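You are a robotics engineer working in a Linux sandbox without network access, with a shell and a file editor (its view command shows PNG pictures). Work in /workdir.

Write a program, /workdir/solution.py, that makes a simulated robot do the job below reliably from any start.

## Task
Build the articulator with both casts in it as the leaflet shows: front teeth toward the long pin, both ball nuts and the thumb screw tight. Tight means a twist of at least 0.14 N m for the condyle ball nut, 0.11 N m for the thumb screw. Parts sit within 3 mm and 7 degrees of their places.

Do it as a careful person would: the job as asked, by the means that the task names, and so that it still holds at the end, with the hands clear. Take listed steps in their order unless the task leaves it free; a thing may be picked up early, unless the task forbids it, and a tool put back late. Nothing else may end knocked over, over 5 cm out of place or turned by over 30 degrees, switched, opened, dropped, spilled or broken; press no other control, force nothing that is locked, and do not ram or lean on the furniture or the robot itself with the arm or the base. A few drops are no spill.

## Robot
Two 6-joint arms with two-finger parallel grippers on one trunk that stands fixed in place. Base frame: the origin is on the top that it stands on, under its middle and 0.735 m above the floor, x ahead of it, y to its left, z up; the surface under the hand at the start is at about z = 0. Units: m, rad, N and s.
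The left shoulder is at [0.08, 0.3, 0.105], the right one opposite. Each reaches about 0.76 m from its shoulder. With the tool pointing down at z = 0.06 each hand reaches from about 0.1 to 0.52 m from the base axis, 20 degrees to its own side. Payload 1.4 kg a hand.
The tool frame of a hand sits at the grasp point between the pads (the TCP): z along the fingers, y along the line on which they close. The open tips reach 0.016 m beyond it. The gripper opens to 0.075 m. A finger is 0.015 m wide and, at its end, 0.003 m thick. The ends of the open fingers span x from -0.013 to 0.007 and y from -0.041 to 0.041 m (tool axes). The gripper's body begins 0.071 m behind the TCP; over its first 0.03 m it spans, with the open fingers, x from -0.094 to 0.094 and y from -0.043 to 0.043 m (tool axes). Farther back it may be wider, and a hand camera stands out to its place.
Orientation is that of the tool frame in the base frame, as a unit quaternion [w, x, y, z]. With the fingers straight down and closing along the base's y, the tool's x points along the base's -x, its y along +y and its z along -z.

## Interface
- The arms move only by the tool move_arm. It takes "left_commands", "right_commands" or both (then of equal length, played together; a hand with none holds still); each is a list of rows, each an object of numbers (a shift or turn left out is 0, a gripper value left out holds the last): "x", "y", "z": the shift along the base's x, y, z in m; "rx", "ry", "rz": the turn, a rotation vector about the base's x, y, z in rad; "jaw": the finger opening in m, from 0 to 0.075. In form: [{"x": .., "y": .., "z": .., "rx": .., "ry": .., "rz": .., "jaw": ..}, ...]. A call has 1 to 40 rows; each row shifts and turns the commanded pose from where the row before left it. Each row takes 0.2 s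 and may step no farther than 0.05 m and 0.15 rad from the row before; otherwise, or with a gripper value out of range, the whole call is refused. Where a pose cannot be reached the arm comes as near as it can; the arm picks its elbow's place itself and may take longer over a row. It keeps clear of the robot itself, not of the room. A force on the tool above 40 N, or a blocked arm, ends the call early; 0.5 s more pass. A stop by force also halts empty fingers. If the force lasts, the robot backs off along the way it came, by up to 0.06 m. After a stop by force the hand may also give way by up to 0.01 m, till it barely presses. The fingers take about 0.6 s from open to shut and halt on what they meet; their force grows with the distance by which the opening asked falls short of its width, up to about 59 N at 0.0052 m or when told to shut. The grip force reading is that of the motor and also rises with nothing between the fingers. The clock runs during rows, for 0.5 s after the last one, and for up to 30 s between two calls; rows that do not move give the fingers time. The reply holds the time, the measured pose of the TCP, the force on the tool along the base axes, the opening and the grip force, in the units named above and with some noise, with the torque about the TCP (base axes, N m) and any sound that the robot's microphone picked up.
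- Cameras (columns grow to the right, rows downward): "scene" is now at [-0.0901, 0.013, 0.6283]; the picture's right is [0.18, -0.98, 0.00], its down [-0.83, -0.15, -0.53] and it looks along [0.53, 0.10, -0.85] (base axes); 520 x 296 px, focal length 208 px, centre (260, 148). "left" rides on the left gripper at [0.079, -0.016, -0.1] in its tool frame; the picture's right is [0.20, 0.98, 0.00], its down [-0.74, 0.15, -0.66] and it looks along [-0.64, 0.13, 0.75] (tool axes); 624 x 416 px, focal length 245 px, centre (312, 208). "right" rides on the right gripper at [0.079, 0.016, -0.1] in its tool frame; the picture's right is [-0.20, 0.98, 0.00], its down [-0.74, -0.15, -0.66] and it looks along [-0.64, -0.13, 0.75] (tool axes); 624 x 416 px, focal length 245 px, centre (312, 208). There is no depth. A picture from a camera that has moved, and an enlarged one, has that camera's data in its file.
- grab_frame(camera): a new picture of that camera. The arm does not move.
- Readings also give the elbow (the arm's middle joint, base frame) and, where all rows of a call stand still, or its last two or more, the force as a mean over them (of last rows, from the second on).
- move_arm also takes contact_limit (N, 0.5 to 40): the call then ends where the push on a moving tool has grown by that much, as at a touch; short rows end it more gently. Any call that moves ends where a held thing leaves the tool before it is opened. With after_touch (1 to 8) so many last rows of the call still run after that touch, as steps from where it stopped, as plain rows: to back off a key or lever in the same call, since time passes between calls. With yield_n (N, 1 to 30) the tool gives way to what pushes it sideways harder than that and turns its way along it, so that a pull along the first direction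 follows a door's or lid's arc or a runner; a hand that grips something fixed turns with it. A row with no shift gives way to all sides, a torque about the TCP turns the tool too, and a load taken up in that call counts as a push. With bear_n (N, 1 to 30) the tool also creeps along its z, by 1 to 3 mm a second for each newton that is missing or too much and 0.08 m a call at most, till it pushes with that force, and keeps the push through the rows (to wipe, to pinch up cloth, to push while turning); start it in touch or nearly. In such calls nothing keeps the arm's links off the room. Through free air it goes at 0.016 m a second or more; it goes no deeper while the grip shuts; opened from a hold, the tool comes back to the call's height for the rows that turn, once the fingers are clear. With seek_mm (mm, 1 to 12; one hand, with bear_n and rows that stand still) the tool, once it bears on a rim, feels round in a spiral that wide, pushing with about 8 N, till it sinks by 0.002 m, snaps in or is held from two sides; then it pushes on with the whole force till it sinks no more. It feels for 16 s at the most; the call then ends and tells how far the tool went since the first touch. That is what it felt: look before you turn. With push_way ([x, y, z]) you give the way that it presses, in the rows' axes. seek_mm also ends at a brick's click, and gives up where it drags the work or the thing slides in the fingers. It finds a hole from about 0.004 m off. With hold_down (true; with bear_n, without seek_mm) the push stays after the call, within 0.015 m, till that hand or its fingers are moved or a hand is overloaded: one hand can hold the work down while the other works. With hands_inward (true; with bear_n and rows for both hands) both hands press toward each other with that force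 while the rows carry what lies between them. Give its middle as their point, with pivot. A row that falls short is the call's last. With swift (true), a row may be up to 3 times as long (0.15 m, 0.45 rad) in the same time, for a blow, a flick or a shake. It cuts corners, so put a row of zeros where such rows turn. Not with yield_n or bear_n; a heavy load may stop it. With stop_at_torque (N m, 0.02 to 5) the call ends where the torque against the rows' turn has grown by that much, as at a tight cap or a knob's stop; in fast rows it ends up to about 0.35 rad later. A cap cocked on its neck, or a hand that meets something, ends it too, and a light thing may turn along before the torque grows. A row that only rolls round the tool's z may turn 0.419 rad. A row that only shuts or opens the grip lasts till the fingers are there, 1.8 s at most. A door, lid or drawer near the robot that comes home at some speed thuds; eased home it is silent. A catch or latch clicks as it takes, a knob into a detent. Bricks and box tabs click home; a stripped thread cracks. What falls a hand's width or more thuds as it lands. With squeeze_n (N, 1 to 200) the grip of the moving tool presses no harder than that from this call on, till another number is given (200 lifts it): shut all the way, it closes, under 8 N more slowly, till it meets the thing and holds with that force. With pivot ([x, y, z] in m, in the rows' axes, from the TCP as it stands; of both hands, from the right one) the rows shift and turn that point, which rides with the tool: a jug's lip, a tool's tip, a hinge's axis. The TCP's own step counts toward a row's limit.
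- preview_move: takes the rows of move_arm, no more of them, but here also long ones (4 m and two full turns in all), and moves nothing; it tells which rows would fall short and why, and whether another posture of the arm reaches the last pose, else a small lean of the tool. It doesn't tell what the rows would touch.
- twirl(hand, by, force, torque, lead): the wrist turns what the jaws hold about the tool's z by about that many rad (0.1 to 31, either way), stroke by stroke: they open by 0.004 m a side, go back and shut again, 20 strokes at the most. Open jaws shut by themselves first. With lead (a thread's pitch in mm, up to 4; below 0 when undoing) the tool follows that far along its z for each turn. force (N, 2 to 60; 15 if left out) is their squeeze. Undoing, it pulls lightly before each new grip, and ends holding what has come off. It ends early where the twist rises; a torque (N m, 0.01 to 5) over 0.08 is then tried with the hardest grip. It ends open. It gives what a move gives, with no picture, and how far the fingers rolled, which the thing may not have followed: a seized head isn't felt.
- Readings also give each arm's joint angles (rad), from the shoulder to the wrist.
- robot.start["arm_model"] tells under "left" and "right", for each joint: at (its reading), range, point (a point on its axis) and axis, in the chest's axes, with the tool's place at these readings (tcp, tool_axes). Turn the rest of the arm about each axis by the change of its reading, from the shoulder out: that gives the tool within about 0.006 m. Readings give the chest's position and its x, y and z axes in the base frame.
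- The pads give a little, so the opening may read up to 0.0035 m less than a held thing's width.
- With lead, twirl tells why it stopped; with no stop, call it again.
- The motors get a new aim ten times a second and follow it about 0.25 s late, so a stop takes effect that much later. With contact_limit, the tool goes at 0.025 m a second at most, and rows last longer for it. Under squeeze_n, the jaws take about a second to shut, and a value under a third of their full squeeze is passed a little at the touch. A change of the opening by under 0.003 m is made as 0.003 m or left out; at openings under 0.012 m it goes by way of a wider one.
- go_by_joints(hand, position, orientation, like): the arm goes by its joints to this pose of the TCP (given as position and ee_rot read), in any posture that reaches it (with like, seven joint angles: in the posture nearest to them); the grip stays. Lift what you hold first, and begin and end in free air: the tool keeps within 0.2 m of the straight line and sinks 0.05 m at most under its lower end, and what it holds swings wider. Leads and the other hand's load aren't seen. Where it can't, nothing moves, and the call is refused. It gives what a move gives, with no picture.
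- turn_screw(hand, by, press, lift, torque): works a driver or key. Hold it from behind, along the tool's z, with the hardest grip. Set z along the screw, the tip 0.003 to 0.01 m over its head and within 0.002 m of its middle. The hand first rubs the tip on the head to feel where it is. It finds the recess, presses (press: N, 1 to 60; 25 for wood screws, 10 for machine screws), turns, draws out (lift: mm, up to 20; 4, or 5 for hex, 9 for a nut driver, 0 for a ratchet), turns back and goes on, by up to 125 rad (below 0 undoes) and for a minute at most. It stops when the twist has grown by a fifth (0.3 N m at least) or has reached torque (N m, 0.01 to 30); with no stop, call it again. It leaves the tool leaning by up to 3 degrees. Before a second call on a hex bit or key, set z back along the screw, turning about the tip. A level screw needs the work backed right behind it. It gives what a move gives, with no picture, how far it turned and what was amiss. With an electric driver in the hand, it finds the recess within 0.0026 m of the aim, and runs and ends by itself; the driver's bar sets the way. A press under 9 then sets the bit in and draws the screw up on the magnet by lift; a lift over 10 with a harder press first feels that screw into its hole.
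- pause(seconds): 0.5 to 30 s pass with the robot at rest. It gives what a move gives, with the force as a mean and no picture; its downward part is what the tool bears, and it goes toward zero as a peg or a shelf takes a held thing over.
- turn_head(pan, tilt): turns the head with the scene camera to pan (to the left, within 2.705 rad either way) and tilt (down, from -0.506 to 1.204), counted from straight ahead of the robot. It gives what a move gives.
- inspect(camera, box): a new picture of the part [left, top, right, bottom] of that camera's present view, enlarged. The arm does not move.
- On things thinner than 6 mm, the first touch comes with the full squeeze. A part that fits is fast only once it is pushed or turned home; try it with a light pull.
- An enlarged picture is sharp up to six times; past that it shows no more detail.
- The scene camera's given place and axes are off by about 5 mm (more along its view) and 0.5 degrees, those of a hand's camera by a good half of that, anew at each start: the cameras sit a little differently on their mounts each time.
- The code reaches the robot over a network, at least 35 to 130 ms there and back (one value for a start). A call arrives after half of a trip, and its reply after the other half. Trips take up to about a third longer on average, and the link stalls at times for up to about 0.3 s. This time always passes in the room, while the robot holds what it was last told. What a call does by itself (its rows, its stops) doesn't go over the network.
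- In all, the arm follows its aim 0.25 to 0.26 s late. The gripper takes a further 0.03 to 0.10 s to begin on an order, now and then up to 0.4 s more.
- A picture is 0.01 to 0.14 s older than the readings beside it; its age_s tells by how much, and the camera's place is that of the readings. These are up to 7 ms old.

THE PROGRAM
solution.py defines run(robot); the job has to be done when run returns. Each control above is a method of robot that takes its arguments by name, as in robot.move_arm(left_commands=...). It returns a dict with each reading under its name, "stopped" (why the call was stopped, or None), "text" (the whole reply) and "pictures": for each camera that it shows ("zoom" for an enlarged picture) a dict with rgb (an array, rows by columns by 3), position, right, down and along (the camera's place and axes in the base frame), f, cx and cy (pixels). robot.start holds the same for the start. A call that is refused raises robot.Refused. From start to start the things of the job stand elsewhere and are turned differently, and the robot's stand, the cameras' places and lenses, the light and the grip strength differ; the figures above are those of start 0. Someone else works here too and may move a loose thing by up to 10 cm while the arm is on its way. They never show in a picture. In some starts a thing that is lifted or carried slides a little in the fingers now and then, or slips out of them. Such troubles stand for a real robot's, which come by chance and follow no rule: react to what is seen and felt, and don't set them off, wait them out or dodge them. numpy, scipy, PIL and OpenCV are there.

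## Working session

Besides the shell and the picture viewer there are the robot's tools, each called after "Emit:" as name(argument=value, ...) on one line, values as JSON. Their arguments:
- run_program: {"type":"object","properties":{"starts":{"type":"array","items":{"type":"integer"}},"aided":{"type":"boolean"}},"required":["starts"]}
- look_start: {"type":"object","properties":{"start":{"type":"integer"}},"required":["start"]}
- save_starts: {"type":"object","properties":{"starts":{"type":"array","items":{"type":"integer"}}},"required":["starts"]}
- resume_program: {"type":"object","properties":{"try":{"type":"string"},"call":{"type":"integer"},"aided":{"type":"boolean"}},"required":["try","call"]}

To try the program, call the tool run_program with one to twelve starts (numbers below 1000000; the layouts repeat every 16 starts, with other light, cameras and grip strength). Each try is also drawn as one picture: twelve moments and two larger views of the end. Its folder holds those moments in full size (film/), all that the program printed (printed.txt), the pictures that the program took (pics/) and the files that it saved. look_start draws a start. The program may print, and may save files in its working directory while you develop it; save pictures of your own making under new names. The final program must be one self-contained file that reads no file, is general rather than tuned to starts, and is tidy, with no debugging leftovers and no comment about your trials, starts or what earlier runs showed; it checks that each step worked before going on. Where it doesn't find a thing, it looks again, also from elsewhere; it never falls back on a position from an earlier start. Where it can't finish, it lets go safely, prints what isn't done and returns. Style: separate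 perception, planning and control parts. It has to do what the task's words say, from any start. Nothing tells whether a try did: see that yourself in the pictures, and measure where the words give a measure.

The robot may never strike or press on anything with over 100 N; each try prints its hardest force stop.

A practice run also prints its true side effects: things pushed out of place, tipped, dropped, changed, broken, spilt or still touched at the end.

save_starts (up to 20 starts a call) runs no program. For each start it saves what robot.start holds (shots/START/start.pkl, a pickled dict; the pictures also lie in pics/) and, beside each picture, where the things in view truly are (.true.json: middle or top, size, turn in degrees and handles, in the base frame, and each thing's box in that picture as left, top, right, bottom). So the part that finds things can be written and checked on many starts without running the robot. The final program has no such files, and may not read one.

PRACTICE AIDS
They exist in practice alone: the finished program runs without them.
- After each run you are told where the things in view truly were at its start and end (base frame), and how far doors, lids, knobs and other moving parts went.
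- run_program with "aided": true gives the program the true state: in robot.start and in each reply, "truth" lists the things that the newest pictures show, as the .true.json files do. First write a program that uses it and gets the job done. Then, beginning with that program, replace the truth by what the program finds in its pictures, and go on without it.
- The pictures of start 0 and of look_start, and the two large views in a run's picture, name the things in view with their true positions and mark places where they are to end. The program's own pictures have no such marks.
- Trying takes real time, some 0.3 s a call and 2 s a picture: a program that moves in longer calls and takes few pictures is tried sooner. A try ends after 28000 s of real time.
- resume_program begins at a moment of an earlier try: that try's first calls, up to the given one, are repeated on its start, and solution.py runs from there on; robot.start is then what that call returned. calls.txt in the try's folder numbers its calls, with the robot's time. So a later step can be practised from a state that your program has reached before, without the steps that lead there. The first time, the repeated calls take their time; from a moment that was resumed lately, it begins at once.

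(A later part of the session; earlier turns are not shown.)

```bash
cd /workdir/dev; cat src/g_scene.py
```

```text
class Part(Body):
    """One part of the kit.

    `pose_known` tells whether the latest clear view showed it there; `home` is where it was laid
    out for the work.
    """

    def __init__(self, kind, side=1):
        super().__init__(kind.name, kind.shape)
        self.kind = kind
        self.place = kind.place * [1, side, 1]
        self.pose_known = self.handled = self.tight = False
        self.home = None

    @property
    def middle(self):
        return apply(self.T, self.shape.middle)

    def cloud(self):
        return apply(self.T, self.shape.cloud)

    def reverse(self):
        """Takes the other end of a part whose ends are alike as its top."""
        self.local = self.local @ turned(np.eye(4), [0, math.pi, 0], self.shape.middle)

    def stand_in(self, twin):
        """Changes roles with a like part."""
        for name in ("local", "cov", "home", "handled"):
            vars(self)[name], vars(twin)[name] = vars(twin)[name], vars(self)[name]

    def doubt(self, cov):
        """Allows for a change of the pose, given along the base's axes."""
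        self.cov = self.cov + recast(cov, self.T[:3, :3])

    def loosen(self, shift, turn):
        """Allows for a slide by so many mm and degrees: between the pads, or on what bears it."""
        if isinstance(self.parent, Hand):
            slide = spread(shift * np.array([1, 0.2, 1]), turn * np.array([0.2, 1, 0.2]))
            self.cov = self.cov + carried(slide, self.local)
        elif self.kind is BASE:
            self.doubt(resting(shift, turn, 0.01, 0.01))
        else:
            self.doubt(resting(shift, turn, 0.4 * shift, 0.4 * turn))


class Scene:
    """Where the parts and the hands are, as the cameras tell."""

    SURE, FOUND, CONFIRMED, MISSED = 0.9, 0.78, 0.62, 0.42
    WORK_AREA = ((0.1, 0.6), (-0.42, 0.68))
    BOARD_AREA = ((-0.125, 0.155), (-0.385, 0.385))
    WIDER_AREA = ((-0.215, 0.155), (-0.475, 0.475))

    def __init__(self, robot, hands):
        self.robot, self.hands = robot, hands
        self.board = Body("board", BOARD)
        self.leaflet = Body("leaflet", LEAFLET, parent=self.board)
        self.holder = Part(HOLDER)
        self.base = Part(BASE)
        self.parts = [Part(kind, side) for kind, side in (
            (PILLAR, -1), (PILLAR, 1), (BAR, 1), (NUT, -1), (NUT, 1), (TABLE, 1), (LOWER_PLATE, 1),
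            (LOWER_CAST, 1), (WAX, 1), (UPPER_CAST, 1), (UPPER_PLATE, 1), (UPPER_ARM, 1), (PIN, 1),
            (SCREW, 1))]
        self.head = Camera(np.eye(4), spread(5, 0.5), Body("head"))
        self.whole = None

    def named(self, name):
        return next(p for p in [self.base] + self.parts if p.name == name)

    def things(self):
        return [p for p in [self.base, self.holder] + self.parts
                if p.pose_known and (self.base.pose_known or p.parent is not self.base)]

    def other(self, hand):
        return next(h for h in self.hands if h is not hand)

    def robot_parts(self):
        return [b for hand in self.hands for b in hand.fingers + [hand.wrist] + hand.links]

    def floor(self, point, border=0.0):
        """The height of the top under a point: the board's, or beyond a border the bench's."""
        flat = apply(inverse(self.board.T), point)[:2]
        beyond = np.maximum(BOARD.low[:2] - flat, flat - BOARD.high[:2]).max()
        return BOARD_TOP if beyond < border else 0.0

    def seat(self, part):
        """Where a part is to sit: upright on the one under it, as that has been seen.

        The upper arm has to come over the balls as well, which stand on the base.
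        """
        T, base = upright(self.named(part.kind.on).T) @ pose(None, part.place), upright(self.base.T)
        if part.kind is UPPER_ARM:
            return pose(base[:3, :3], np.r_[(T + base)[:2, 3] / 2, T[2, 3]])
        return T

    def height(self, part):
        return part.position[2] - self.seat(part)[2, 3]

    def is_seated(self, part):
        """Whether the part was last seen in its place; one that isn't tight yet, on its thread."""
        if not part.pose_known or part.parent is not self.base:
            return False
        middle = pose(None, part.shape.middle * UP)
        miss = difference(self.seat(part) @ middle, part.T @ middle)
        top = part.kind.thread + 1.7 * MM if part.kind.thread and not part.tight else 2.2 * MM
        return (norm(miss[:2]) < 2.7 * MM and -2.5 * MM < miss[2] < top
                and norm(miss[3:6 if part.kind.turns else 5]) < 5.5 * DEG)

    def close_up(self, name, view, points, most=5.0):
        """An enlarged view of that part of a camera's picture which holds the points."""
        pixels = np.clip(view.project(points)[0], 0, view.size)
        zoom = np.clip((view.size / (np.ptp(pixels, axis=0) + 16)).min(), 1.5, most)
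        half = view.size / zoom / 2
        middle = np.clip((pixels.min(0) + pixels.max(0)) / 2, half, view.size - half)
        box = np.r_[middle - half, middle + half].round().astype(int).tolist()
        return View(self.robot.inspect(camera=name, box=box)["pictures"]["zoom"], view.camera)

    # ---- finding things

    def overview(self, points, zoom=4):
        """A view by the scene camera of the region round the points, stitched from enlargements."""
        whole = self.robot.grab_frame(camera="scene")["pictures"]["scene"]
        self.head.parent.local = camera_pose(whole)
        self.whole = View(whole, self.head)
        size = self.whole.size
        pixels = np.clip(self.whole.project(points)[0], 0, size)
        tile = size // zoom
        count = np.maximum(1, np.ceil(np.ptp(pixels, axis=0) / tile).astype(int))
        middle = (pixels.min(0) + pixels.max(0)) / 2
        corner = np.clip(middle - count * tile / 2, 0, size - count * tile).astype(int)
        boxes = [np.r_[corner + tile * [i, j], corner + tile * [i + 1, j + 1]].tolist()
                 for i in range(count[0]) for j in range(count[1])]
        tiles = [self.robot.inspect(camera="scene", box=box)["pictures"]["zoom"] for box in boxes]
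        return View(stitched(whole, tiles), self.head)

    def all_but(self, part):
        return [p for p in self.things() if p is not part] + self.robot_parts()

    def riders(self, part):
        return [p for p in self.parts if p.parent is part]

    def search(self, view, part, places, attitudes, cov):
        """Matches of a part in these attitudes round these places, the best first."""
        search = Search(view, part, part.kind.colour, self.all_but(part), self.riders(part))
        return search.run(places, attitudes, cov)

    def try_poses(self, view, part, poses, cov):
        """Matches of a part at just these poses, the best first."""
        before, found = (part.local, part.cov), []
        for part.local in poses:
            part.cov = cov
            fit = Fit([view], [part], self.all_but(part) + [part], [part]).run()
            share, count = fit.agreement(part)
            found.append((share * (count >= 20), part.local, fit.cov_of(part)))
        part.local, part.cov = before
        return sorted(found, key=lambda f: -f[0])

    def verified(self, view, part, found):
        """(merit, agreement, pose, covariance) of the matches in enlargements, till one is sure."""
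        screens, checked = self.all_but(part) + self.riders(part) + [part], []
        least = max([self.MISSED] + [share - 0.3 for share, _, _ in found])
        for share, T, part.cov in sorted(found, key=lambda f: -f[0]):
            if share <= least or any(norm(T[:3, 3] - C[:3, 3]) < 3 * MM for C in checked):
                continue
            checked.append(T)
            close = self.close_up(view.camera.parent.side, view, apply(T, part.shape.cloud), 3.5)
            part.local, tries = T, []
            part.doubt(resting(1, 2))
            for part.local in [turned(T, a * DEG * UP, part.middle) for a in (0, 6, -6)]:
                fit = Fit([close], [part], screens, [part]).run()
                share = fit.agreement(part)[0] - 0.03 * bool(tries)
                merit = (share + fit.evidence(part)) / 2 - 0.04 * (not stands(T))
                tries.append((merit, share, part.local, part.cov))
            yield max(tries, key=lambda t: t[0])
            if max(t[0] for t in tries) > self.SURE:
                return

    def accept(self, view, part, found, enough=FOUND):
        """Takes the best match that is good enough, and tells its agreement (0 if there is none).

        A hand's camera checks the matches first.
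        """
        before = 0.0, 0.0, part.local, part.cov
        if view.camera is self.head:
            found = [(match[0], *match) for match in found]
        else:
            found = self.verified(view, part, found)
        good = [match for match in found if match[1] >= enough * part.kind.clarity]
        _, agreement, part.local, part.cov = max(good, key=lambda match: match[0], default=before)
        if good:
            part.doubt(resting(1, 0.5, 0.4, 0.4))
            part.pose_known = True
        return agreement / part.kind.clarity

    def find_board(self, view):
        """Finds the base, the board that it stands on, and how the scene camera truly sits."""
        base, board = self.base, self.board
        places = grid(np.eye(4), *self.WORK_AREA, Search.SPACING)
        for first, last in ((-21, 22), (25, 339)):
            attitudes = [pose(rot_z(a * DEG), BOARD_TOP * UP) for a in range(first, last, 7)]
            found = self.search(view, base, places, attitudes, resting(4, 4, 5, 0.5))
            if self.accept(view, base, found):
                break
        else:
            return False
        base.local = pose(rot_z(yaw_of(base.T)), np.r_[base.position[:2], BOARD_TOP])
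        base.cov = resting(5, 2, 0.05, 0.01)
        Fit([view], [base], [base], [base, self.head]).run()
        board.local, board.cov = base.local.copy(), resting(8, 2, 0.05, 0.01)
        fit = Fit([view], [base, board], [base] + self.robot_parts(), [base, board, self.head])
        fit.run()
        self.head.cov = spread(0.7, 0.08)
        base.cov, board.cov = resting(0.5, 0.2, 0.05, 0.01), resting(0.3, 0.05, 0.05, 0.01)
        return fit.support(board)[0] > 0.5

    def find_kit(self, view):
        """Looks all over the board for the missing parts, as they are laid out for the work."""
        places = grid(self.board.T, *self.BOARD_AREA, Search.SPACING)
        standing = [p for p in self.parts if 0 in p.kind.tips]
        square = self.board.T[:3, :3]
        for part in sorted([self.holder] + standing, key=lambda p: p.kind.colour is None):
            if not part.pose_known:
                attitude = pose(square, part.kind.raised * UP)
                found = self.search(view, part, places, [attitude], resting(3, 4))
                self.accept(view, part, found[:3])
        for part in self.parts:
            if self.holder.pose_known and part not in standing and not part.pose_known:
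                found = self.try_poses(view, part, self.sockets(part), resting(1.5, 0.1, 0.4, 1.5))
                self.accept(view, part, found, self.FOUND if part.handled else self.CONFIRMED)
            if part.pose_known and part.home is None:
                part.home = upright(part.T)

    def sockets(self, part):
        """The poses that a part has in the holder's two holes."""
        holder = upright(self.holder.T)
        return [holder @ pose(None, [0, y * MM, part.kind.raised]) for y in (25, -25)]

    def resting_places(self, part, about):
        """Points of the level tops round a point, on which a part may have come to lie."""
        edge = Search.SPACING / 2
        places = [np.r_[p[:2], z] for p in grid(self.board.T, *self.WIDER_AREA, Search.SPACING)
                  for z in {self.floor(p, edge), self.floor(p, -edge)}]
        if part.handled:
            places += [apply(thing.T, top) for thing in self.things() if thing is not part
                       for top in thing.kind.tops]
        return np.array([p for p in places if norm((p - about)[:2]) < 0.15])

    def likely_poses(self, part):
        """Where a part was last seen, its sockets, its seat and the way down to that."""
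        kind = part.kind
        heights = np.arange(kind.thread, kind.travel + 3 * MM, 7 * MM)
        poses = [part.T] + [shifted(self.seat(part), height * UP) for height in heights]
        return poses + (self.sockets(part) if 0 not in kind.tips else [])

    def level_matches(self, view, part, places):
        """Matches of a part in each of the ways in which it comes to rest on a level top."""
        kind, found = part.kind, []
        for tip in kind.tips if len(places) else ():
            play = (0.05, 0.01) if part is self.base else (0.5, 0.5) if tip else (3, 2)
            headings = kind.headings(kind.turns if math.sin(tip) < 0.1 else 1)
            level = (0 if tip else part.shape.low[2] + kind.raised / 2) * UP
            attitudes = [kind.lying(tip, yaw_of(self.board.T) + h, level) for h in headings]
            found += self.search(view, part, places, attitudes, resting(4, 6, *play))[:3]
        return found

    def propped_matches(self, view, part, hints):
        """Matches of a part that leans on something, round the best of these poorer ones."""
        kind, hints = part.kind, sorted(hints, key=lambda hint: -hint[0])[:2]
        middles = [apply(T, part.shape.middle) for share, T, _ in hints if share > self.MISSED]
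        places = np.array([np.r_[middle[:2], self.floor(middle)] for middle in middles])
        search = Search(view, part, None, self.all_but(part), [])
        found = search.run(places, kind.propped(), spread(5, 10))
        spins = [T @ pose(rot_z(a)) for _, T, _ in found[:2] for a in kind.headings(kind.turns)]
        return self.try_poses(view, part, spins, spread(5, 10))[:3]

    def find_stray(self, view, part, about):
        """Looks round a point for a part that was moved or has fallen, however it lies."""
        part.attach(None)
        found = self.level_matches(view, part, self.resting_places(part, about))
        if part.handled:
            found += self.try_poses(view, part, self.likely_poses(part), resting(3, 4, 3, 4))[:2]
        seen = self.accept(view, part, found)
        if part.handled and seen < self.SURE:
            propped = self.propped_matches(view, part, found)
            seen = self.accept(view, part, propped, max(self.FOUND, seen + 0.05)) or seen
        if seen and part.kind is PILLAR and not stands(part.T):
            if (part.middle - about) @ part.T[:3, 2] < 0:
                part.reverse()
        if part.handled and part.pose_known and stands(part.T):
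            if norm((part.T - self.seat(part))[:2, 3]) < 10 * MM:
                self.add_to_base(part)

    # ---- keeping track

    def calibrate(self, hand, picture):
        """Finds how a hand's camera sits on its mount, from a picture of its own fingers."""
        fit = Fit([View(picture, hand.camera)], hand.fingers, hand.fingers, [hand.camera]).run()
        if min(fit.support(f)[0] for f in hand.fingers) < self.CONFIRMED:
            fit.undo()

    def anchoring(self, fit, hand):
        """How well the standing things agree with the pictures, if need be without one of them."""
        share, count = np.array([fit.support(t) for t in self.things() + [self.board]
                                 if t is not hand.load]).T
        count[-1] *= 0.3
        without = (share @ count - share * count) / (count.sum() - count + 60)
        return max(share @ count / (count.sum() + 25), without.max())

    def locate(self, hand, view):
        """Fits the hand and all in its view; where that fails, again from other first guesses."""
        things, best = self.things(), (-1.0, None, None)
        values, ways = np.linalg.eigh(hand.cov[3:, 3:])
        guesses = [np.zeros(3)] + [side * 1.3 * math.sqrt(v) * w for v, w in zip(values, ways.T)
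                                   for side in (1, -1) if v > (0.7 * DEG) ** 2]
        for guess in guesses:
            fit = Fit([view], things + [self.board], things + self.robot_parts(),
                      [hand, self.board, self.head] + things)
            hand.local = hand.local @ pose(rot(guess))
            score = self.anchoring(fit.run(), hand)
            best = max(best, (score, fit, [b.local for b in fit.free]), key=lambda b: b[0])
            fit.undo()
            if score > 0.68:
                break
        _, fit, poses = best
        for body, local in zip(fit.free, poses):
            body.local = local
        return fit

    def displacements(self, view, part, local):
        """Poses to which a part may have slid, tipped or been nudged from the given one."""
        held = isinstance(part.parent, Hand)
        axes = [[0, 1, 0]] if held else [UP] if part is self.base else np.eye(3)
        about = np.zeros(3) if held else apply(local, part.shape.middle)
        angles = (8, -8, 18, -18, 32, -32) if held else (10, -10)
        for turn in [np.zeros(3)] + [np.multiply(axis, a * DEG) for a in angles for axis in axes]:
            part.local, cov = turned(local, turn, about), part.cov
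            part.loosen(6, 10)
            Fit([view], [part], self.things() + self.robot_parts(), [part]).run()
            part.cov = cov
            yield part.local

    def catch_up(self, fit, part):
        """Gives a part the pose that a fit's sharpest view bears out best; tells if it has jumped.

        Where neither its pose before the fit nor that after it is borne out, others are tried.
        """
        before, middle = fit.before(part), pose(None, part.shape.middle)

        def judged(local, jumped):
            part.local = local
            trial = Fit(fit.views[-1:], [part], self.things() + self.robot_parts(), [part]).fine()
            change = difference(before @ middle, part.local @ middle)
            odds = 0.004 * (norm(change[:3]) / MM + norm(change[3:]) / DEG) + 0.04 * jumped
            evidence = trial.evidence(part)
            return (evidence - odds) * (evidence > self.CONFIRMED or not jumped), part.local, jumped

        rivals = [judged(local, False) for local in (part.local, before)]
        others = self.displacements(fit.views[0], part, before)
        while max(r[0] for r in rivals) < self.FOUND and (local := next(others, None)) is not None:
            rivals.append(judged(local, True))
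        _, part.local, jumped = max(rivals, key=lambda r: r[0])
        if jumped:
            part.loosen(1.5, 2.5)
            fit.restart(part)
        return jumped

    def look(self, hand, part=None, detail=None, overhead=False):
        """Brings the hand and all that its camera shows up to date.

        Of the part, or of the points that `detail` gives, an enlarged picture is taken too, and
        with `overhead` one more by the scene camera, which sees them from another side.
        """
        picture = self.robot.grab_frame(camera=hand.side)["pictures"][hand.side]
        hand.set_reading(camera_pose(picture) @ inverse(hand.stated_mount))
        view = View(picture, hand.camera)
        fit, base = self.locate(hand, view), self.base
        if fit.support(base)[1] >= 60 and fit.evidence(base) < 0.7 and self.catch_up(fit, base):
            fit.undo()
            fit = self.locate(hand, view)
        if part in self.things():
            points = (detail or part.cloud)()
            fit.views.append(self.close_up(hand.side, view, points, 4.0))
            self.catch_up(fit, part)
            if overhead:
                fit.views.append(self.close_up("scene", self.whole, points, 6.0))
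            fit.fine()
        self.take_in(fit, hand)
        return fit

    def take_in(self, fit, hand):
        """Keeps what a fit has shown clearly and takes back the rest; notes what is gone."""
        fit.trusted = self.anchoring(fit, hand) > 0.5
        fit.verdicts = {thing: fit.support(thing) for thing in self.things()}
        for body, (before, _) in zip(fit.free, fit.prior):
            share, count = fit.verdicts.get(body, (1.0, math.inf))
            if not ((fit.trusted or body is hand.load) and share > self.MISSED and count >= 12):
                body.local = before
                if fit.trusted and count >= 25 and body.parent is None:
                    body.pose_known = body is self.base and count < 150
            elif body is hand:
                body.cov = fit.cov_of(body)
            elif body in fit.verdicts:
                body.cov = fit.cov_of(body)
                body.loosen(*((0.15, 0.08) if body.parent is None else (0.04, 0.04)))
        if fit.trusted:
            hand.deviation.learn(hand.read, hand.T, recast(hand.cov, hand.T[:3, :3].T))

    def review(self):
        """Checks all that is on the articulator by the scene camera, once the hands are clear."""
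        built = [self.base] + self.riders(self.base)
        for part in built:
            part.loosen(0.5 if part.kind.turns else 1.5, 0.3)
        view = self.close_up("scene", self.whole, np.concatenate([p.cloud() for p in built]), 6.0)
        fit = Fit([view], built, self.things() + self.robot_parts(), built + [self.head]).fine()
        for part in built:
            share, count = fit.support(part)
            part.pose_known &= share > self.MISSED or count < 25

    def confirms(self, fit, part):
        share, _ = fit.verdicts.get(part, (0, 0))
        return fit.trusted and share >= self.CONFIRMED * part.kind.clarity

    def take_up(self, hand, part, grip):
        """The closing fingers have centred the part between them and squared it to their pads."""
        at_home = part.home is not None and norm((part.home - part.T)[:3, 3]) < 10 * MM
        if at_home and not part.handled:
            part.home = upright(part.T)
        part.handled = True
        T = inverse(hand.T) @ part.T
        pinch = apply(T, [grip.x, 0, grip.z + grip.depth])
        ways = [T[:3, :3] @ rot_z(a)[:, 1] for a in grip.headings]
        square = np.cross(max(ways, key=lambda w: w[1]), [0, 1, 0])
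        part.parent, hand.load, hand.load_width = hand, part, hand.width
        part.local = shifted(turned(T, square, pinch), [0, -pinch[1], 0])
        part.cov = carried(spread([0.7, 0.5, 0.7], [0.7, 1.0, 0.7]), part.local)

    def add_to_base(self, part):
        """A part on the articulator moves with its base; of like headings it takes the base's."""
        part.attach(self.base)
        yaw, turns = yaw_of(part.local), part.kind.turns
        told = wrap(yaw, math.tau / turns) if turns else 0.0
        part.local = part.local @ pose(rot_z(told - yaw))
        part.cov = spread(1.0, 1.0)

    def lose(self, part):
        for hand in self.hands:
            if hand.load is part:
                hand.load = None
        part.attach(None)
        part.pose_known = False
```

```bash
cd /workdir/dev; cat src/c_parts.py src/i_fit.py
```

```text
# Each part's frame has x toward the studs, y to the left and z up, as the part sits in the end.

def base_shape():
    plate = mirrored([(98, 62), (96.8, 66.1), (93.8, 68.8), (90, 70), (70, 70), (66.2, 68.6),
                      (63.4, 66), (62, 62), (62, 28.8), (60.3, 24.8), (57.9, 22.9), (55.3, 22.1),
                      (37.3, 22.1), (33.7, 23.1), (32, 24.3), (24.8, 31.4), (16.1, 36.7),
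                      (5.7, 39.6), (-5.7, 39.6), (-16.1, 36.7), (-24.8, 31.4), (-31.8, 24.1),
                      (-33.7, 22.7), (-36.9, 22), (-56.4, 22), (-66, 19.5), (-71.5, 14.9),
                      (-74.6, 10.6), (-77, 0)])
    blocks = [rectangle(62, 98, -69, 69), rectangle(-70, 62, -22, 22), circle(39.5, sides=14),
              circle(21.5, -55, sides=12)]
    solids = [prism(plate, 2, 13.9, "blue", unused=(0,), blocks=blocks),
              peg(4.1, -59, 0, 14, 7, "none")]
    for side in (1, -1):
        solids += [lathe([(2.8, 14), (2.8, 91), (1.8, 93)], "none", 80, 55 * side, unused=(0, 1)),
                   peg(2.9, 13 * side, 0, 14, 6, "none")]
    return Shape(*solids)


def pillar_shape():
    return Shape(lathe([(9.2, 0), (9.95, 0.8), (9.95, 58.1), (9.2, 58.9)], "none", creases=False),
                 Rim(circle(4.1, sides=24), 58.9, "hollow", weight=0.5))


def bar_shape():
    outline = mirrored([(12, 0), (12, 56.2), (10.7, 61.6), (8, 65), (5.3, 66.7), (0, 68),
                        (-5.3, 66.7), (-8, 65), (-10.7, 61.6), (-12, 56.2), (-12, 0)])
    return Shape(prism(outline, 0, 9.9, "blue"), *(hole(3.4, 0, y, 9.9, "blue") for y in (55, -55)))


def nut_shape():
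    ball = [(5.8 * math.sin(a), 23.4 - 5.8 * math.cos(a)) for a in np.linspace(35, 174, 13) * DEG]
    return Shape(lathe([(10, 0), (10, 12.9), (2.6, 17.5)], "gold", unused=(2,)),
                 lathe(ball, "gold", unused=(0, -1)))


def table_shape():
    return Shape(lathe([(13.9, 0), (13.9, 11.1)], "dark", shaded=False))


PLATE = mirrored([(23, 6.4), (20.1, 17), (13, 24.2), (3, 27), (-3, 27), (-13, 24.2), (-20.1, 17),
                  (-23, 6.4)])
PLASTER = mirrored([(26.2, 24.7), (25.1, 29), (22, 32.1), (17.6, 33.1), (-2.8, 33.1), (-16.3, 29.4),
                    (-26.4, 19.3), (-30.1, 5.6)])
STONE = mirrored([(27.2, 34.2), (24.9, 36.4), (-2.7, 36.4), (-17.1, 32.5), (-27.6, 21.9),
                  (-31.4, 7.7)])


def lower_plate_shape():
    return Shape(prism(PLATE, 0, 7.9, "dark"), *(hole(3.4, x, 0, 7.9, "dark") for x in (13, -13)),
                 *(peg(2.9, 0, y, 7.9, 5.8, "none") for y in (14, -14)))


def upper_plate_shape():
    return Shape(prism(PLATE, 0, 8.8, "orange"), hole(3, 0, 0, 8.8, "none"),
                 *(peg(2.6, x, 0, 8.8, 5.9, "none") for x in (13, -13)))


def lower_cast_shape():
    arch = [([(-12.6, 0), (-7.6, 10), (4.5, 15.6), (26.1, 18.8), (25.3, 36.2), (4.8, 36.1),
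              (-15.6, 27.9), (-27.3, 17.3), (-31.9, 0)], 18.3),
            ([(-19.4, 0), (-14.4, 12.7), (3.4, 18.7), (26.3, 22.9), (26, 32.5), (5.7, 31.8),
              (-11.2, 23.5), (-24.7, 11.5), (-27, 0)], 29.4),
            ([(-22, 0), (-17.7, 11), (1.4, 21.7), (20.1, 24.5), (19.1, 30.3), (2.1, 28.1),
              (-13.1, 22.4), (-21.6, 12.7), (-23.4, 0)], 32.9)]
    pieces = [[2, 3, 4, 5], [1, 2, 5, 6], [0, 1, 6, 7, 8], [0, 15, 10, 9, 8], [15, 14, 11, 10],
              [14, 13, 12, 11]]
    return Shape(prism(PLASTER, 0, 11, "none", unused=(1,)),
                 prism(STONE, 11.5, 17, "gold", unused=(1,)),
                 prism(rectangle(16.6, 26.6, -17, 17), 17, 19.3, "gold", unused=(0,), sides=False,
                       creases=False),
                 Solid([(mirrored(half), z) for half, z in arch], "gold", unused=(0,),
                       creases=False, weight=0.4, blocks=pieces))


def upper_cast_shape():
    return Shape(prism(PLASTER, 27.5, 34, "white", unused=(0,), shaded=False),
                 prism(1.015 * PLASTER, 23.2, 27, "white", unused=(1,), weight=0.5),
                 prism(STONE, 15.6, 22.4, "green", creases=False, weight=0.5),
                 *(hole(3.4, 0, y, 34, "white") for y in (14, -14)))


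def wax_shape():
    outer = mirrored([(29.9, 17.2), (29.6, 33.3), (28.4, 35.1), (26.5, 36.1), (12.5, 35), (0, 32.3),
                      (-8.3, 29.3), (-15.5, 25.3), (-21.5, 20.3), (-26.3, 13.9), (-29.1, 7.1),
                      (-30, 0)])
    inner = mirrored([(26.4, 16.2), (26.1, 32.8), (12.9, 31.9), (0, 29), (-8.1, 25.8),
                      (-14.4, 22.1), (-19.7, 17.7), (-23.8, 11.8), (-26.2, 6), (-26.8, 0)])
    return Shape(prism(outer, 0, 11.5, "pink"), Rim(inner, 11.5, "pink", dark=False, weight=1.0))


def upper_arm_shape():
    plate = mirrored([(92.8, 62.1), (92, 64.6), (90, 67.8), (85.3, 69.9), (74.7, 69.9),
                      (70.4, 68.4), (67.9, 65.1), (66.9, 61.8), (66.9, 20), (65.4, 17.6),
                      (63.2, 15.3), (59.6, 14), (25, 14), (21.8, 15.2), (14.6, 21.5), (8, 24.7),
                      (0, 26), (-8, 24.7), (-14.6, 21.5), (-21.8, 15.2), (-25.3, 14),
                      (-64.2, 13.8), (-69.9, 12.5), (-73.6, 9.4), (-75.6, 6.5), (-77, 0)])
    blocks = [rectangle(67, 93, -69, 69), rectangle(-73, 67, -14, 14), circle(25.7, sides=12)]
    solids = [prism(plate, 0, 9.9, "blue", blocks=blocks), hole(4.2, -59, 0, 17.8, "none"),
              lathe([(9.5, 9.9), (9.5, 17.8)], "none", -59, unused=(0,))]
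    solids += [hole(3.45, x, 0, 9.9, "blue") for x in (13, 0, -13)]
    solids += [prism(rectangle(70, 90, y - 10.5, y + 10.5), 11, 16.6, "none", unused=(0,))
               for y in (55, -55)]
    return Shape(*solids)


def pin_shape():
    return Shape(lathe([(1.4, 0), (3.9, 8), (3.9, 98.3)], "none", unused=(0, 1, 2)),
                 lathe([(7.4, 98.3), (7.4, 109), (6.8, 110.4), (5.4, 111)], "pink"))


def screw_shape():
    return Shape(lathe([(12.3, 22.7), (12.3, 33.6)], "dark"),
                 lathe([(8.3, 16.8), (8.3, 22.7)], "dark", unused=(1,)),
                 lathe([(2.9, 0.5), (2.9, 16.8)], "none", unused=(0, 1)))


def finger_shape(side):
    """A finger whose pad lies in the plane y = 0 of the tool's frame."""
    levels = [(rectangle(x0, x1, *sorted([side * y0, side * y1])), z) for z, x0, x1, y0, y1 in
              [(-50, -58.9, 9.3, 2.5, 21.1), (-13.9, -27.5, 8.6, 0.5, 6.7),
               (13.4, -4.5, 7.8, -0.2, 2.4)]]
    return Shape(Solid(levels[:2], "dark", unused=(0, 1)), Solid(levels[1:], "dark", unused=(0,)))


def wrist_shape(camera_y):
    """Boxes round the gripper's body, its motor, and the camera on its stalk."""
    boxes = [(-94, 12, -46, 46, -112, -52), (-80, -8, -36, 36, -240, -112),
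             (-8, 70, -12, 12, -142, -112), (70, 106, camera_y - 18, camera_y + 18, -130, -92)]
    return Shape(*(prism(rectangle(*b[:4]), *b[4:], "none") for b in boxes), spacing=4 * MM)


BOARD_TOP = 8 * MM
BOARD = Shape(prism(rectangle(-134.7, 164.3, -399.4, 399.4), -8, 0, "none", unused=(0,), blocks=[],
                    weight=0.3), spacing=4 * MM)
LEAFLET = Shape(Solid([(rectangle(174, 184, -270, 270), 0), (rectangle(296, 306, -270, 270), 265)],
                      "none"), spacing=4 * MM)
PILLAR_PEG = Shape(peg(2.9, 0, 0, 0, 15, "none"))
LINKS = [Shape(prism(rectangle(*b[:4]), *b[4:], "none"), spacing=6 * MM) for b in
         [(-40, 55, -42, 42, -105, 35), (-38, 38, -42, 42, 0, 300), (0, 285, -42, 42, -30, 100)]]
FINGERS = {side: finger_shape(side) for side in (1, -1)}
FINGERTIP = np.array([[-5.0, 0, 14.0], [7.8, 0, 14.0]]) * MM
WIDEST, RELEASE = 75 * MM, 9 * MM


class Grip:
    """Where a part is pinched: about the point (x, 0) of its frame, the tips down to height z.

    The fingers close along the part's y, turned by any of the headings (degrees).  The middle of
    the contact lies `depth` above the tips.
    """

    def __init__(self, width, z, x=0.0, headings=(0,), depth=5.0):
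        self.width, self.z, self.x, self.depth = width * MM, z * MM, x * MM, depth * MM
        self.headings = np.r_[headings, np.add(headings, 180)] * DEG

    def fits(self, opening):
        """Whether shut fingers that read this opening hold the part here; their pads give."""
        return -5 * MM < opening - self.width < 2 * MM

    def cost(self, tilt):
        """A tilted pad covers less of a part, which tells most where the grip is shallow."""
        return tilt * (1.0 + 6 * MM / self.depth)


class Kind:
    """What is known of a part beforehand.

    `turns` counts the headings in which it looks alike (0 if round) and `raised` is how high it
    waits above the board.  `place` is its origin on the part named by `on`; it first touches
    `travel` above that, and the last `thread` of that way has to be screwed.  `clarity` is below
    1 where its edges are faint.  `tips` are the angles from upright, in degrees, at which it can
    come to rest on a level top, and `tops` are points of it on which others can.  `shanks` are
    further grips for when it lies.
    """

    def __init__(self, name, shape, colour, turns=1, raised=0.0, grips=(), squeeze=40.0, on=None,
                 place=(0, 0, 0), travel=0.0, thread=0.0, torque=0.0, clarity=1.0, tips=(0,),
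                 tops=(), shanks=()):
        self.name, self.shape, self.colour, self.turns = name, shape, colour, turns
        self.raised, self.squeeze = raised * MM, squeeze
        self.grips, self.shanks = list(grips), list(shanks)
        self.on, self.place, self.travel = on, np.array(place, float) * MM, travel * MM
        self.thread, self.torque, self.clarity = thread * MM, torque, clarity
        self.tips, self.tops = np.array(tips) * DEG, np.array(tops) * MM

    def lying(self, tip, heading, point=(0, 0, 0), spin=0.0):
        """Its pose at rest on a level top, with its middle over a point of that top."""
        T = pose(rot_z(heading) @ rot_y(tip) @ rot_z(spin))
        return shifted(T, point - np.r_[apply(T, self.shape.middle)[:2], lowest(self.shape, T)])

    def headings(self, turns):
        """Headings close enough for a search, if it looks alike so many times a turn."""
        return np.arange(0, math.tau / turns if turns else 1e-3,
                         min(12 * DEG, 9 * MM / self.shape.radius))

    def propped(self):
        """Poses in which it may lean on something that is not much higher than the casts."""
        if not self.turns:
            return [self.lying(tip * DEG, heading) for tip in (25, 45, 65, 115, 135)
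                    for heading in self.headings(1)]
        poses = [self.lying(tip * DEG, way, spin=heading - way) for tip in (20, 40, 60)
                 for way in np.arange(0, 360, 1200 / tip) * DEG
                 for heading in self.headings(self.turns)]
        return [T for T in poses if apply(T, self.shape.middle)[2] < 40 * MM]


ACROSS, ALL_ROUND = (90,), range(0, 180, 15)
HOLDER = Kind("holder", Shape(prism(rectangle(-14.9, 14.9, -39.9, 39.9), 0, 29.8, "none")), None, 2,
              tops=[(0, -20, 29.8), (0, 20, 29.8)])
BASE = Kind("base", base_shape(), "blue",
            tops=[(-50, 0, 14), (0, 0, 14), (45, 0, 14), (80, -30, 14), (80, 30, 14)])
PILLAR = Kind("pillar", pillar_shape(), None, 0, 0, [Grip(20, 36, 0, ALL_ROUND, 11)],
              on="base", place=(80, 55, 14), travel=79, clarity=0.9, tips=(0, 90))
BAR = Kind("cross bar", bar_shape(), "blue", 2, 8, [Grip(24, -2, 0, ACROSS, 7)],
           on="base", place=(80, 0, 73), travel=20)
NUT = Kind("ball nut", nut_shape(), "gold", 0, 0, [Grip(20, 2.5, 0, ALL_ROUND)],
           on="base", place=(80, 55, 83), travel=10, thread=6.6, torque=0.14, tips=(0, 90))
TABLE = Kind("incisal table", table_shape(), None, 0, 0, [Grip(28, 2, 0, ALL_ROUND)],
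             on="base", place=(-59, 0, 14.7), travel=7, tips=(0, 90))
LOWER_PLATE = Kind("lower plate", lower_plate_shape(), None, 2, 0,
                   [Grip(54, 1.7, depth=3), Grip(46, 1.7, 0, ACROSS, 3)],
                   on="base", place=(0, 0, 14), travel=6)
LOWER_CAST = Kind("lower cast", lower_cast_shape(), "gold", 1, 0, [Grip(58.6, 8, -2.1, ACROSS, 6)],
                  on="lower plate", place=(0, 0, 8), travel=6)
WAX = Kind("wax bite", wax_shape(), "pink", 1, 0, [Grip(60, 2, 0, ACROSS)], squeeze=8,
           on="lower cast", place=(-1.7, 0, 30.1), travel=4.5)
UPPER_CAST = Kind("upper cast", upper_cast_shape(), "white", 1, 4.2,
                  [Grip(60.2, 12, -2.6, ACROSS, 6)],
                  on="wax bite", place=(1.7, 0, 7.5), travel=4.5, clarity=0.9)
UPPER_PLATE = Kind("upper plate", upper_plate_shape(), "orange", 2, 8.2,
                   [Grip(54, 1.7, depth=3.5), Grip(46, 1.7, 0, ACROSS, 3.5)],
                   on="upper cast", place=(0, 0, 34.3), travel=7)
UPPER_ARM = Kind("upper arm", upper_arm_shape(), "blue", 1, 8,
                 [Grip(28, -3, 40, depth=8), Grip(52, 0.5, 0, range(-30, 31, 10), 4.5)],
                 on="upper plate", place=(0, 0, 9), travel=10,
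                 tops=[(-20, 0, 9.9), (20, 0, 9.9), (65, 0, 9.9)])
PIN = Kind("incisal pin", pin_shape(), "pink", 0, 0, [Grip(15, 98, 0, ALL_ROUND, 6)],
           on="upper arm", place=(-59, 0, -78), travel=96, tips=(88,),
           shanks=[Grip(7.8, z, 0, ALL_ROUND) for z in (70, 40)])
SCREW = Kind("thumb screw", screw_shape(), None, 0, 13.5, [Grip(24.6, 22, 0, ALL_ROUND)],
             on="upper arm", place=(0, 0, -6.8), travel=16.8, thread=6.6, torque=0.11,
             tips=(90, 67, 180), shanks=[Grip(5.8, 2, 0, ALL_ROUND)])


class Picking:
    """Takes a part up with a planned grasp, looking on the way."""

    def __init__(self, scene, arm, part, grasp):
        self.scene, self.arm, self.hand, self.part, self.grasp = scene, arm, arm.hand, part, grasp
        self.planned = part.T

    def goal(self, height=0.0):
        return shifted(levelled(self.part.T) @ self.grasp.hold, height * UP)

    def look(self):
        part = self.part
        if not self.scene.confirms(self.scene.look(self.hand, part), part):
            self.scene.lose(part)
        if not part.pose_known or norm(part.position - self.planned[:3, 3]) > 10 * MM:
            raise Mishap(f"the {part.name} is not where it was")

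    def run(self):
        arm, hand, part, grip = self.arm, self.hand, self.part, self.grasp.grip
        height = highest(part.shape, part.T) + 22 * MM - lowest(FINGERS[1], self.goal())
        above = arm.planner.raised(hand, hand.reading_for(self.goal()), self.goal(height)[2, 3])
        arm.travel(above, self.grasp.opening)
        self.look()
        arm.move(self.goal(height - 15 * MM))
        for lift in (4, 0, 0):
            arm.settle(self.goal(lift * MM), 1.0, 0.8 + lift, 0.7)
            self.look()
            if near(difference(hand.T, self.goal()), 1.2, 1.0, 1.0):
                break
        arm.grip(0.0, squeeze_n=part.kind.squeeze)
        if not grip.fits(hand.width):
            arm.grip(self.grasp.opening)
            raise Mishap(f"the fingers missed the {part.name}")
        self.scene.take_up(hand, part, grip)
        arm.withdraw(Planner.LIFT)
        self.scene.look(hand, part)


class Fitting:
    """Brings the part that an arm holds down onto its seat."""

    HOVER, STIR = 3 * MM, 2.2 * MM
    RANGE_ERRORS = np.array([0, 0, -2, 2, -3.5, 3.5]) * MM

    def __init__(self, scene, arm):
        self.scene, self.arm, self.hand, self.part = scene, arm, arm.hand, arm.hand.load
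        self.touch, self.rest = self.part.kind.travel, self.part.kind.thread
        self.leans, self.landing, self.offset = (0.0,), None, np.zeros(3)

    def seat(self):
        return self.scene.seat(self.part)

    def goal(self, height):
        """The hand's true pose with the part so high above its seat."""
        T = shifted(self.seat() @ self.landing, height * UP + self.offset)
        return T @ inverse(self.part.local)

    def height(self):
        return self.part.position[2] - self.seat()[2, 3]

    def joint(self):
        cloud = self.part.shape.cloud
        low = apply(self.part.T, cloud[cloud[:, 2] < 40 * MM])
        return np.r_[low, low - 20 * MM * UP]

    def look(self, slide=0.5):
        scene = self.scene
        self.part.loosen(slide, 1.6 * slide)
        scene.base.loosen(0.5, 0.3)
        scene.named(self.part.kind.on).loosen(0.2, 0.3)
        fit = scene.look(self.hand, self.part, self.joint, overhead=True)
        if not fit.trusted or not scene.base.pose_known:
            scene.lose(scene.base)
            raise Mishap("the articulator is not where it was")

    def arrive(self):
        berth = Berth(self.seat(), self.touch, self.leans)
        self.landing = self.arm.planner.landing(self.hand, berth)
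        self.arm.travel(self.hand.reading_for(self.goal(self.touch + Planner.ARRIVAL)))
        self.look(1.5)

    def align(self, height):
        """Lines the part up at a height; once it has entered, it is not forced over and over."""
        for k in range(4 if height > self.touch else 1):
            self.arm.settle(self.goal(height), 0.6, 1.6, 0.6)
            self.look()
            if near(difference(self.hand.T, self.goal(height)), 0.7 + 0.1 * k, 2.2, 0.9):
                break

    def sink(self, height, stride=3 * MM, stir=0.0):
        """Goes down to a height and trembles; if asked, first feels round in so wide a spiral."""
        goal = self.goal(height)
        read = self.hand.reading_for(goal)
        astray = np.clip((self.hand.T - goal)[:3, 3] * [1, 1, 0], -stir, stir)
        spiral = [shifted(read, stir * (1 - k / 24) * rot_z(k * math.pi / 4)[0] - astray)
                  for k in range(24) if stir]
        self.arm.follow(self.arm.line(read, stride) + spiral + self.arm.shaking(read))
        self.look()

    def passes(self, ledge, stir):
        self.sink(ledge - 5 * MM, stir=stir)
        return self.height() < ledge - 2 * MM

    def get_past(self, ledge):
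        """Lines the part up above a height at which it may catch, and sinks it below that.

        The camera may misjudge how far off a slender part is: later tries aim nearer and farther.
        """
        sight = unit((self.part.position - self.hand.camera.position) * [1, 1, 0])
        for attempt, error in enumerate(self.RANGE_ERRORS * (0.3 if self.part.kind.turns else 1)):
            self.offset = error * sight
            self.align(ledge + self.HOVER)
            if any(self.passes(ledge, stir) for stir in (0.0, self.STIR)[:attempt + 1]):
                seen = (self.part.T - self.seat() @ self.landing)[:3, 3] @ sight
                self.offset = np.clip(seen, -abs(error), abs(error)) * sight
                return
            self.arm.move(shifted(self.hand.T, 6 * MM * UP))
        raise Mishap(f"the {self.part.name} doesn't go on")

    def lower(self):
        self.get_past(self.touch)
        while (before := self.height()) > self.rest + 16 * MM:
            aim = max(self.rest + 6 * MM, before - 22 * MM)
            self.sink(aim, 5 * MM)
            if (ledge := self.height()) > aim + 7 * MM:
                if not any(self.passes(ledge, size * self.STIR) for size in (1.0, 1.6)):
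                    self.get_past(ledge)
        for deeper, stir in ((2 * MM, 0.0), (5 * MM, 1.5 * MM)):
            if self.height() > self.rest + 0.7 * MM + stir:
                self.sink(self.rest - deeper, stir=stir)
        if self.height() > self.rest + 3.5 * MM:
            self.get_past(self.height())
            self.sink(self.rest - 2 * MM)

    def hand_over(self):
        self.scene.add_to_base(self.part)

    def release(self):
        scene, arm, hand, part = self.scene, self.arm, self.hand, self.part
        arm.follow([between(arm.aim, hand.read, 0.7)])
        hand.load = None
        self.hand_over()
        arm.grip(min(WIDEST, hand.width + 1.5 * MM + RELEASE))
        arm.withdraw()
        if not scene.confirms(scene.look(hand, part, overhead=True), part):
            scene.lose(part)

    def run(self):
        self.arrive()
        self.lower()
        self.release()
        if not self.scene.is_seated(self.part):
            raise Mishap(f"the {self.part.name} doesn't sit right")


class SettingDown(Fitting):
    """Leaves the part that an arm holds at a berth, away from the articulator."""

    def __init__(self, scene, arm, berth):
        super().__init__(scene, arm)
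        self.berth, self.touch, self.rest, self.leans = berth, berth.travel, 0.0, berth.leans

    def seat(self):
        return self.berth.T

    def height(self):
        shape = self.part.shape
        return lowest(shape, self.part.T) - lowest(shape, self.seat() @ self.landing)

    def hand_over(self):
        self.part.parent, self.part.local = None, self.seat() @ upright(self.landing)
        if not self.part.kind.turns:
            self.part.local = self.seat()
        self.part.cov = recast(resting(3, 4, 0.4, 0.4), self.part.T[:3, :3])

    def run(self):
        self.arrive()
        self.lower()
        self.release()
```

```bash
cd /workdir/dev; cat src/i_arm.py; cat t_plan.py; cat ed.py; cat lg.sh; cat ovs.py; cat shw.py
```

```text
# =============================================================================================
# Control
# =============================================================================================

def near(change, across, along, angle):
    """Whether a difference of poses is within so many mm level and upright, and degrees."""
    return (norm(change[:2]) <= across * MM and abs(change[2]) <= along * MM
            and norm(change[3:]) <= angle * DEG)


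class Arm:
    """Moves one hand.

    The soft joints leave the tool off its command by `sag`, which is learnt on the way, and by
    what their friction holds back.  `aim` is the pose that would be read without that friction.
    """

    STRIDE, TURN = 35 * MM, 0.145
    SHAKE = np.array([2, 2, 2, 4, 4, 4]) * 1e-3
    FADING = (6, -5, 4, -3, 2, -1, 0, 0, 0)
    LEEWAY = np.r_[np.full(3, 10 * MM), np.full(3, 4 * DEG)]

    def __init__(self, robot, hand, planner):
        self.robot, self.hand, self.planner = robot, hand, planner
        self.aim, self.reply = hand.read, None
        self.sag = self.free_sag = np.zeros(6)

    def take(self, reply):
        self.reply = reply
        for hand in self.planner.scene.hands:
            hand.update(reply)

    def send(self, rows, **options):
        """Plays rows; it is a mishap if they end early, or if the load is lost."""
        hand, load = self.hand, self.hand.load
        for first in range(0, len(rows), 40):
            options[hand.side + "_commands"] = rows[first:first + 40]
            self.take(self.robot.move_arm(**options))
            ended = self.reply["stopped"] or "out of reach" in self.reply["text"]
            if ended:
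                self.aim = hand.read
            if load and hand.width < hand.load_width - 4 * MM:
                self.planner.scene.lose(load)
                raise Mishap(f"the {load.name} slipped out of the fingers")
            if ended:
                raise Mishap(f"the {hand.side} arm stopped short")

    def follow(self, reads, jaw=None, **options):
        """Goes through poses that are given as they will be read."""
        rows = []
        for T in reads:
            change = difference(self.aim, T)
            count = math.ceil(max(norm(change[:3]) / self.STRIDE, norm(change[3:]) / self.TURN, 1))
            rows += [row_of(change / count) for _ in range(count)]
            self.aim = T
        if jaw is not None:
            rows[0]["jaw"] = float(jaw)
        self.send(rows, **options)

    def learn_sag(self, free):
        """Takes a miss as sag, as far as it exceeds the scatter of such moves.

        Near the work something may be in the way, so there it stays near the sag in free air.
        """
        miss, scatter = difference(self.aim, self.hand.read), (3 if free else 0.8) * MM
        sag = self.sag + miss * (1 - 0.6 / (1 + (norm(miss[:3]) / (2 * scatter)) ** 2))
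        if free:
            self.free_sag = sag
        sag = np.clip(sag, self.free_sag - self.LEEWAY, self.free_sag + self.LEEWAY)
        self.aim, self.sag = moved(self.aim, sag - self.sag), sag

    def line(self, read, stride=8 * MM):
        change = difference(self.aim, read)
        count = math.ceil(max(norm(change[:3]) / stride, norm(change[3:]) / 0.06, 1))
        return [between(self.aim, read, k / count) for k in range(1, count + 1)]

    def shaking(self, read):
        """A fading tremble of all the joints, which frees them from their friction."""
        chain = self.hand.chain
        q = chain.joints(read)
        J = chain.jacobian(q)[:3]
        swing = min((self.SHAKE * s for s in itertools.product((1, -1), repeat=6)),
                    key=lambda s: norm(J @ s))
        return [chain.forward(q + size * swing) for size in self.FADING]

    def grip(self, opening, **options):
        self.send([{"jaw": float(opening)}, {}], **options)

    def move(self, T, stride=8 * MM):
        """Goes straight to a true pose."""
        read = self.hand.reading_for(T)
        self.follow(self.line(read, stride) + [read])

    def settle(self, T, across, along, angle, tries=3):
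        """Goes straight to a true pose in free air, and comes to rest within these bounds of it."""
        for _ in range(tries):
            read = self.hand.reading_for(T)
            self.follow(self.line(read) + self.shaking(read))
            self.learn_sag(free=False)
            if near(difference(self.hand.T, T), across, along, angle):
                break

    def travel(self, read, jaw=None):
        """Goes round what is in the way, to a pose given as it will be read."""
        hand = self.hand
        way = self.planner.route(hand, hand.read, read, max(hand.width, jaw or 0.0))
        self.follow(way[:2] + way[3:-3:2] + way[2:][-3:] + [read], jaw)
        self.learn_sag(free=True)

    def withdraw(self, least=0.0):
        """Goes straight up till the fingertips and the load are clear of what is round them."""
        hand = self.hand
        points = [apply(f.T, f.shape.cloud[f.shape.cloud[:, 2] > 0]) for f in hand.fingers]
        points = np.concatenate(points + ([hand.load.cloud()] if hand.load else []))
        rise = max(least, self.planner.headroom(points, hand.load))
        read = self.planner.raised(hand, hand.read, hand.read[2, 3] + rise, margin=0.04)
        for _ in range(2):
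            self.follow(self.line(read) + [read])
            if near(difference(read, hand.read), 7, 7, 2.5):
                break
            self.learn_sag(free=True)

    def unload(self):
        """Lowers the load, as it lies in the fingers, onto whatever is under it, and lets go."""
        hand, scene = self.hand, self.planner.scene
        pieces = hand.fingers + [hand.wrist, hand.load]
        fall = min(lowest(b.shape, b.T) for b in pieces) - scene.floor(hand.load.middle)
        things = self.planner.standing(hand.load)
        for down in np.linspace(0, fall, 2 + int(abs(fall) / (2 * MM))):
            goal = shifted(hand.T, -down * UP)
            if self.planner.room(hand, goal, hand.width, things, hand.load) < MM:
                break
        scene.lose(hand.load)
        with contextlib.suppress(Mishap):
            self.move(goal, 4 * MM)
        self.grip(min(WIDEST, hand.width + RELEASE))
from harness import *
import glob
class R:
    n=0
    def preview_move(s,**k): R.n+=1;return {'text':''}
for run in sys.argv[1:]:
    L=open(f'/workdir/runs/{run}/log.txt').read().splitlines();same=0
    for l,m in zip(L,L[1:]):
        if 'checkpoint pick' in l:
            J,_,(p,f)=load(f'/workdir/runs/{run}/ck/{int(l.split()[0]):04d}.pkl',R());R.n=0;t=time.time()
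            g,b=J.planner.next_move(p,f)
            s=f'grasp {g.hand.side} tilt {math.acos(-g.hold[2,2])/DEG:.0f} heading {yaw_of(p.T@g.hold@pose(DOWN))/DEG:.0f} width {g.grip.width*1e3:.0f}/{g.opening*1e3:.0f}' if g else 'none'
            if s in m: same+=1
            else: print(run,p.name,s,b and V(b.T[:3,3]*1e3,0),'WAS',m[12:],R.n,'%.0fs'%(time.time()-t))
    print(run,'same',same)
def sub(f,a,b,n=1):
    f='/workdir/dev/'+f if not f.startswith('/') else f
    s=open(f).read();assert a in s,(f,a);open(f,'w').write(s.replace(a,b,n))
def cut(f,a,b,new):
    """replace from the start of a up to (not including) b; b None = end"""
    f='/workdir/dev/'+f if not f.startswith('/') else f
    s=open(f).read();i=s.index(a);j=len(s) if b is None else s.index(b,i+1);open(f,'w').write(s[:i]+new+s[j:])
def rep(f,a,b,n=1):
    p='/workdir/dev/src/'+f+'.py';s=open(p).read();assert s.count(a)==n,(f,a,s.count(a));open(p,'w').write(s.replace(a,b))
def span(f,a,b,new):
    p='/workdir/dev/src/'+f+'.py';s=open(p).read();i=s.index(a);j=s.index(b,i);open(p,'w').write(s[:i]+new+s[j:])
#!/bin/bash
# short log of a run
awk -v a=${2:-0} -v b=${3:-99999} '$1>=a && $1<=b || $1!~/^[0-9]/' /workdir/runs/$1/log.txt | grep -v -E '   m [^O]*[0-9]  $|   look|confirm|126 1 False' | cut -d' ' -f1,3- | sed 's/  */ /g' | cut -c1-150
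"""ovs.py out run:n[:tile] ... : sheet of overlay tiles (1=hand zoom, 2=scene zoom)"""
import sys,cv2,numpy as np
sys.path.insert(0,'/workdir/dev')
from sheet import sheet
ims=[];lab=[]
for a in sys.argv[2:]:
    r,n,*t=a.split(':');im=cv2.imread(f'/workdir/runs/{r}/ov/{int(n):04d}.jpg')[...,::-1]
    for k in (t[0] if t else '12'):
        k=int(k)
        if im.shape[1]>624*k: ims.append(im[:,624*k:624*k+624]);lab.append(f'   {r[-2:]}:{n}')
sheet(ims,'/tmp/o.jpg',int(sys.argv[1]),1.0,lab)
"""shw.py run cols scale n... : raw pictures by call number"""
import sys;sys.path.insert(0,'/workdir/dev')
from pics import *
from sheet import sheet
run=sys.argv[1];ns=[int(a) for a in sys.argv[4:]]
sheet([(((pic(run,n)['rgb']/255.)**.75)*255).astype(np.uint8)[::-1,::-1] for n in ns],'/tmp/o.jpg',int(sys.argv[2]),float(sys.argv[3]),ns)
```

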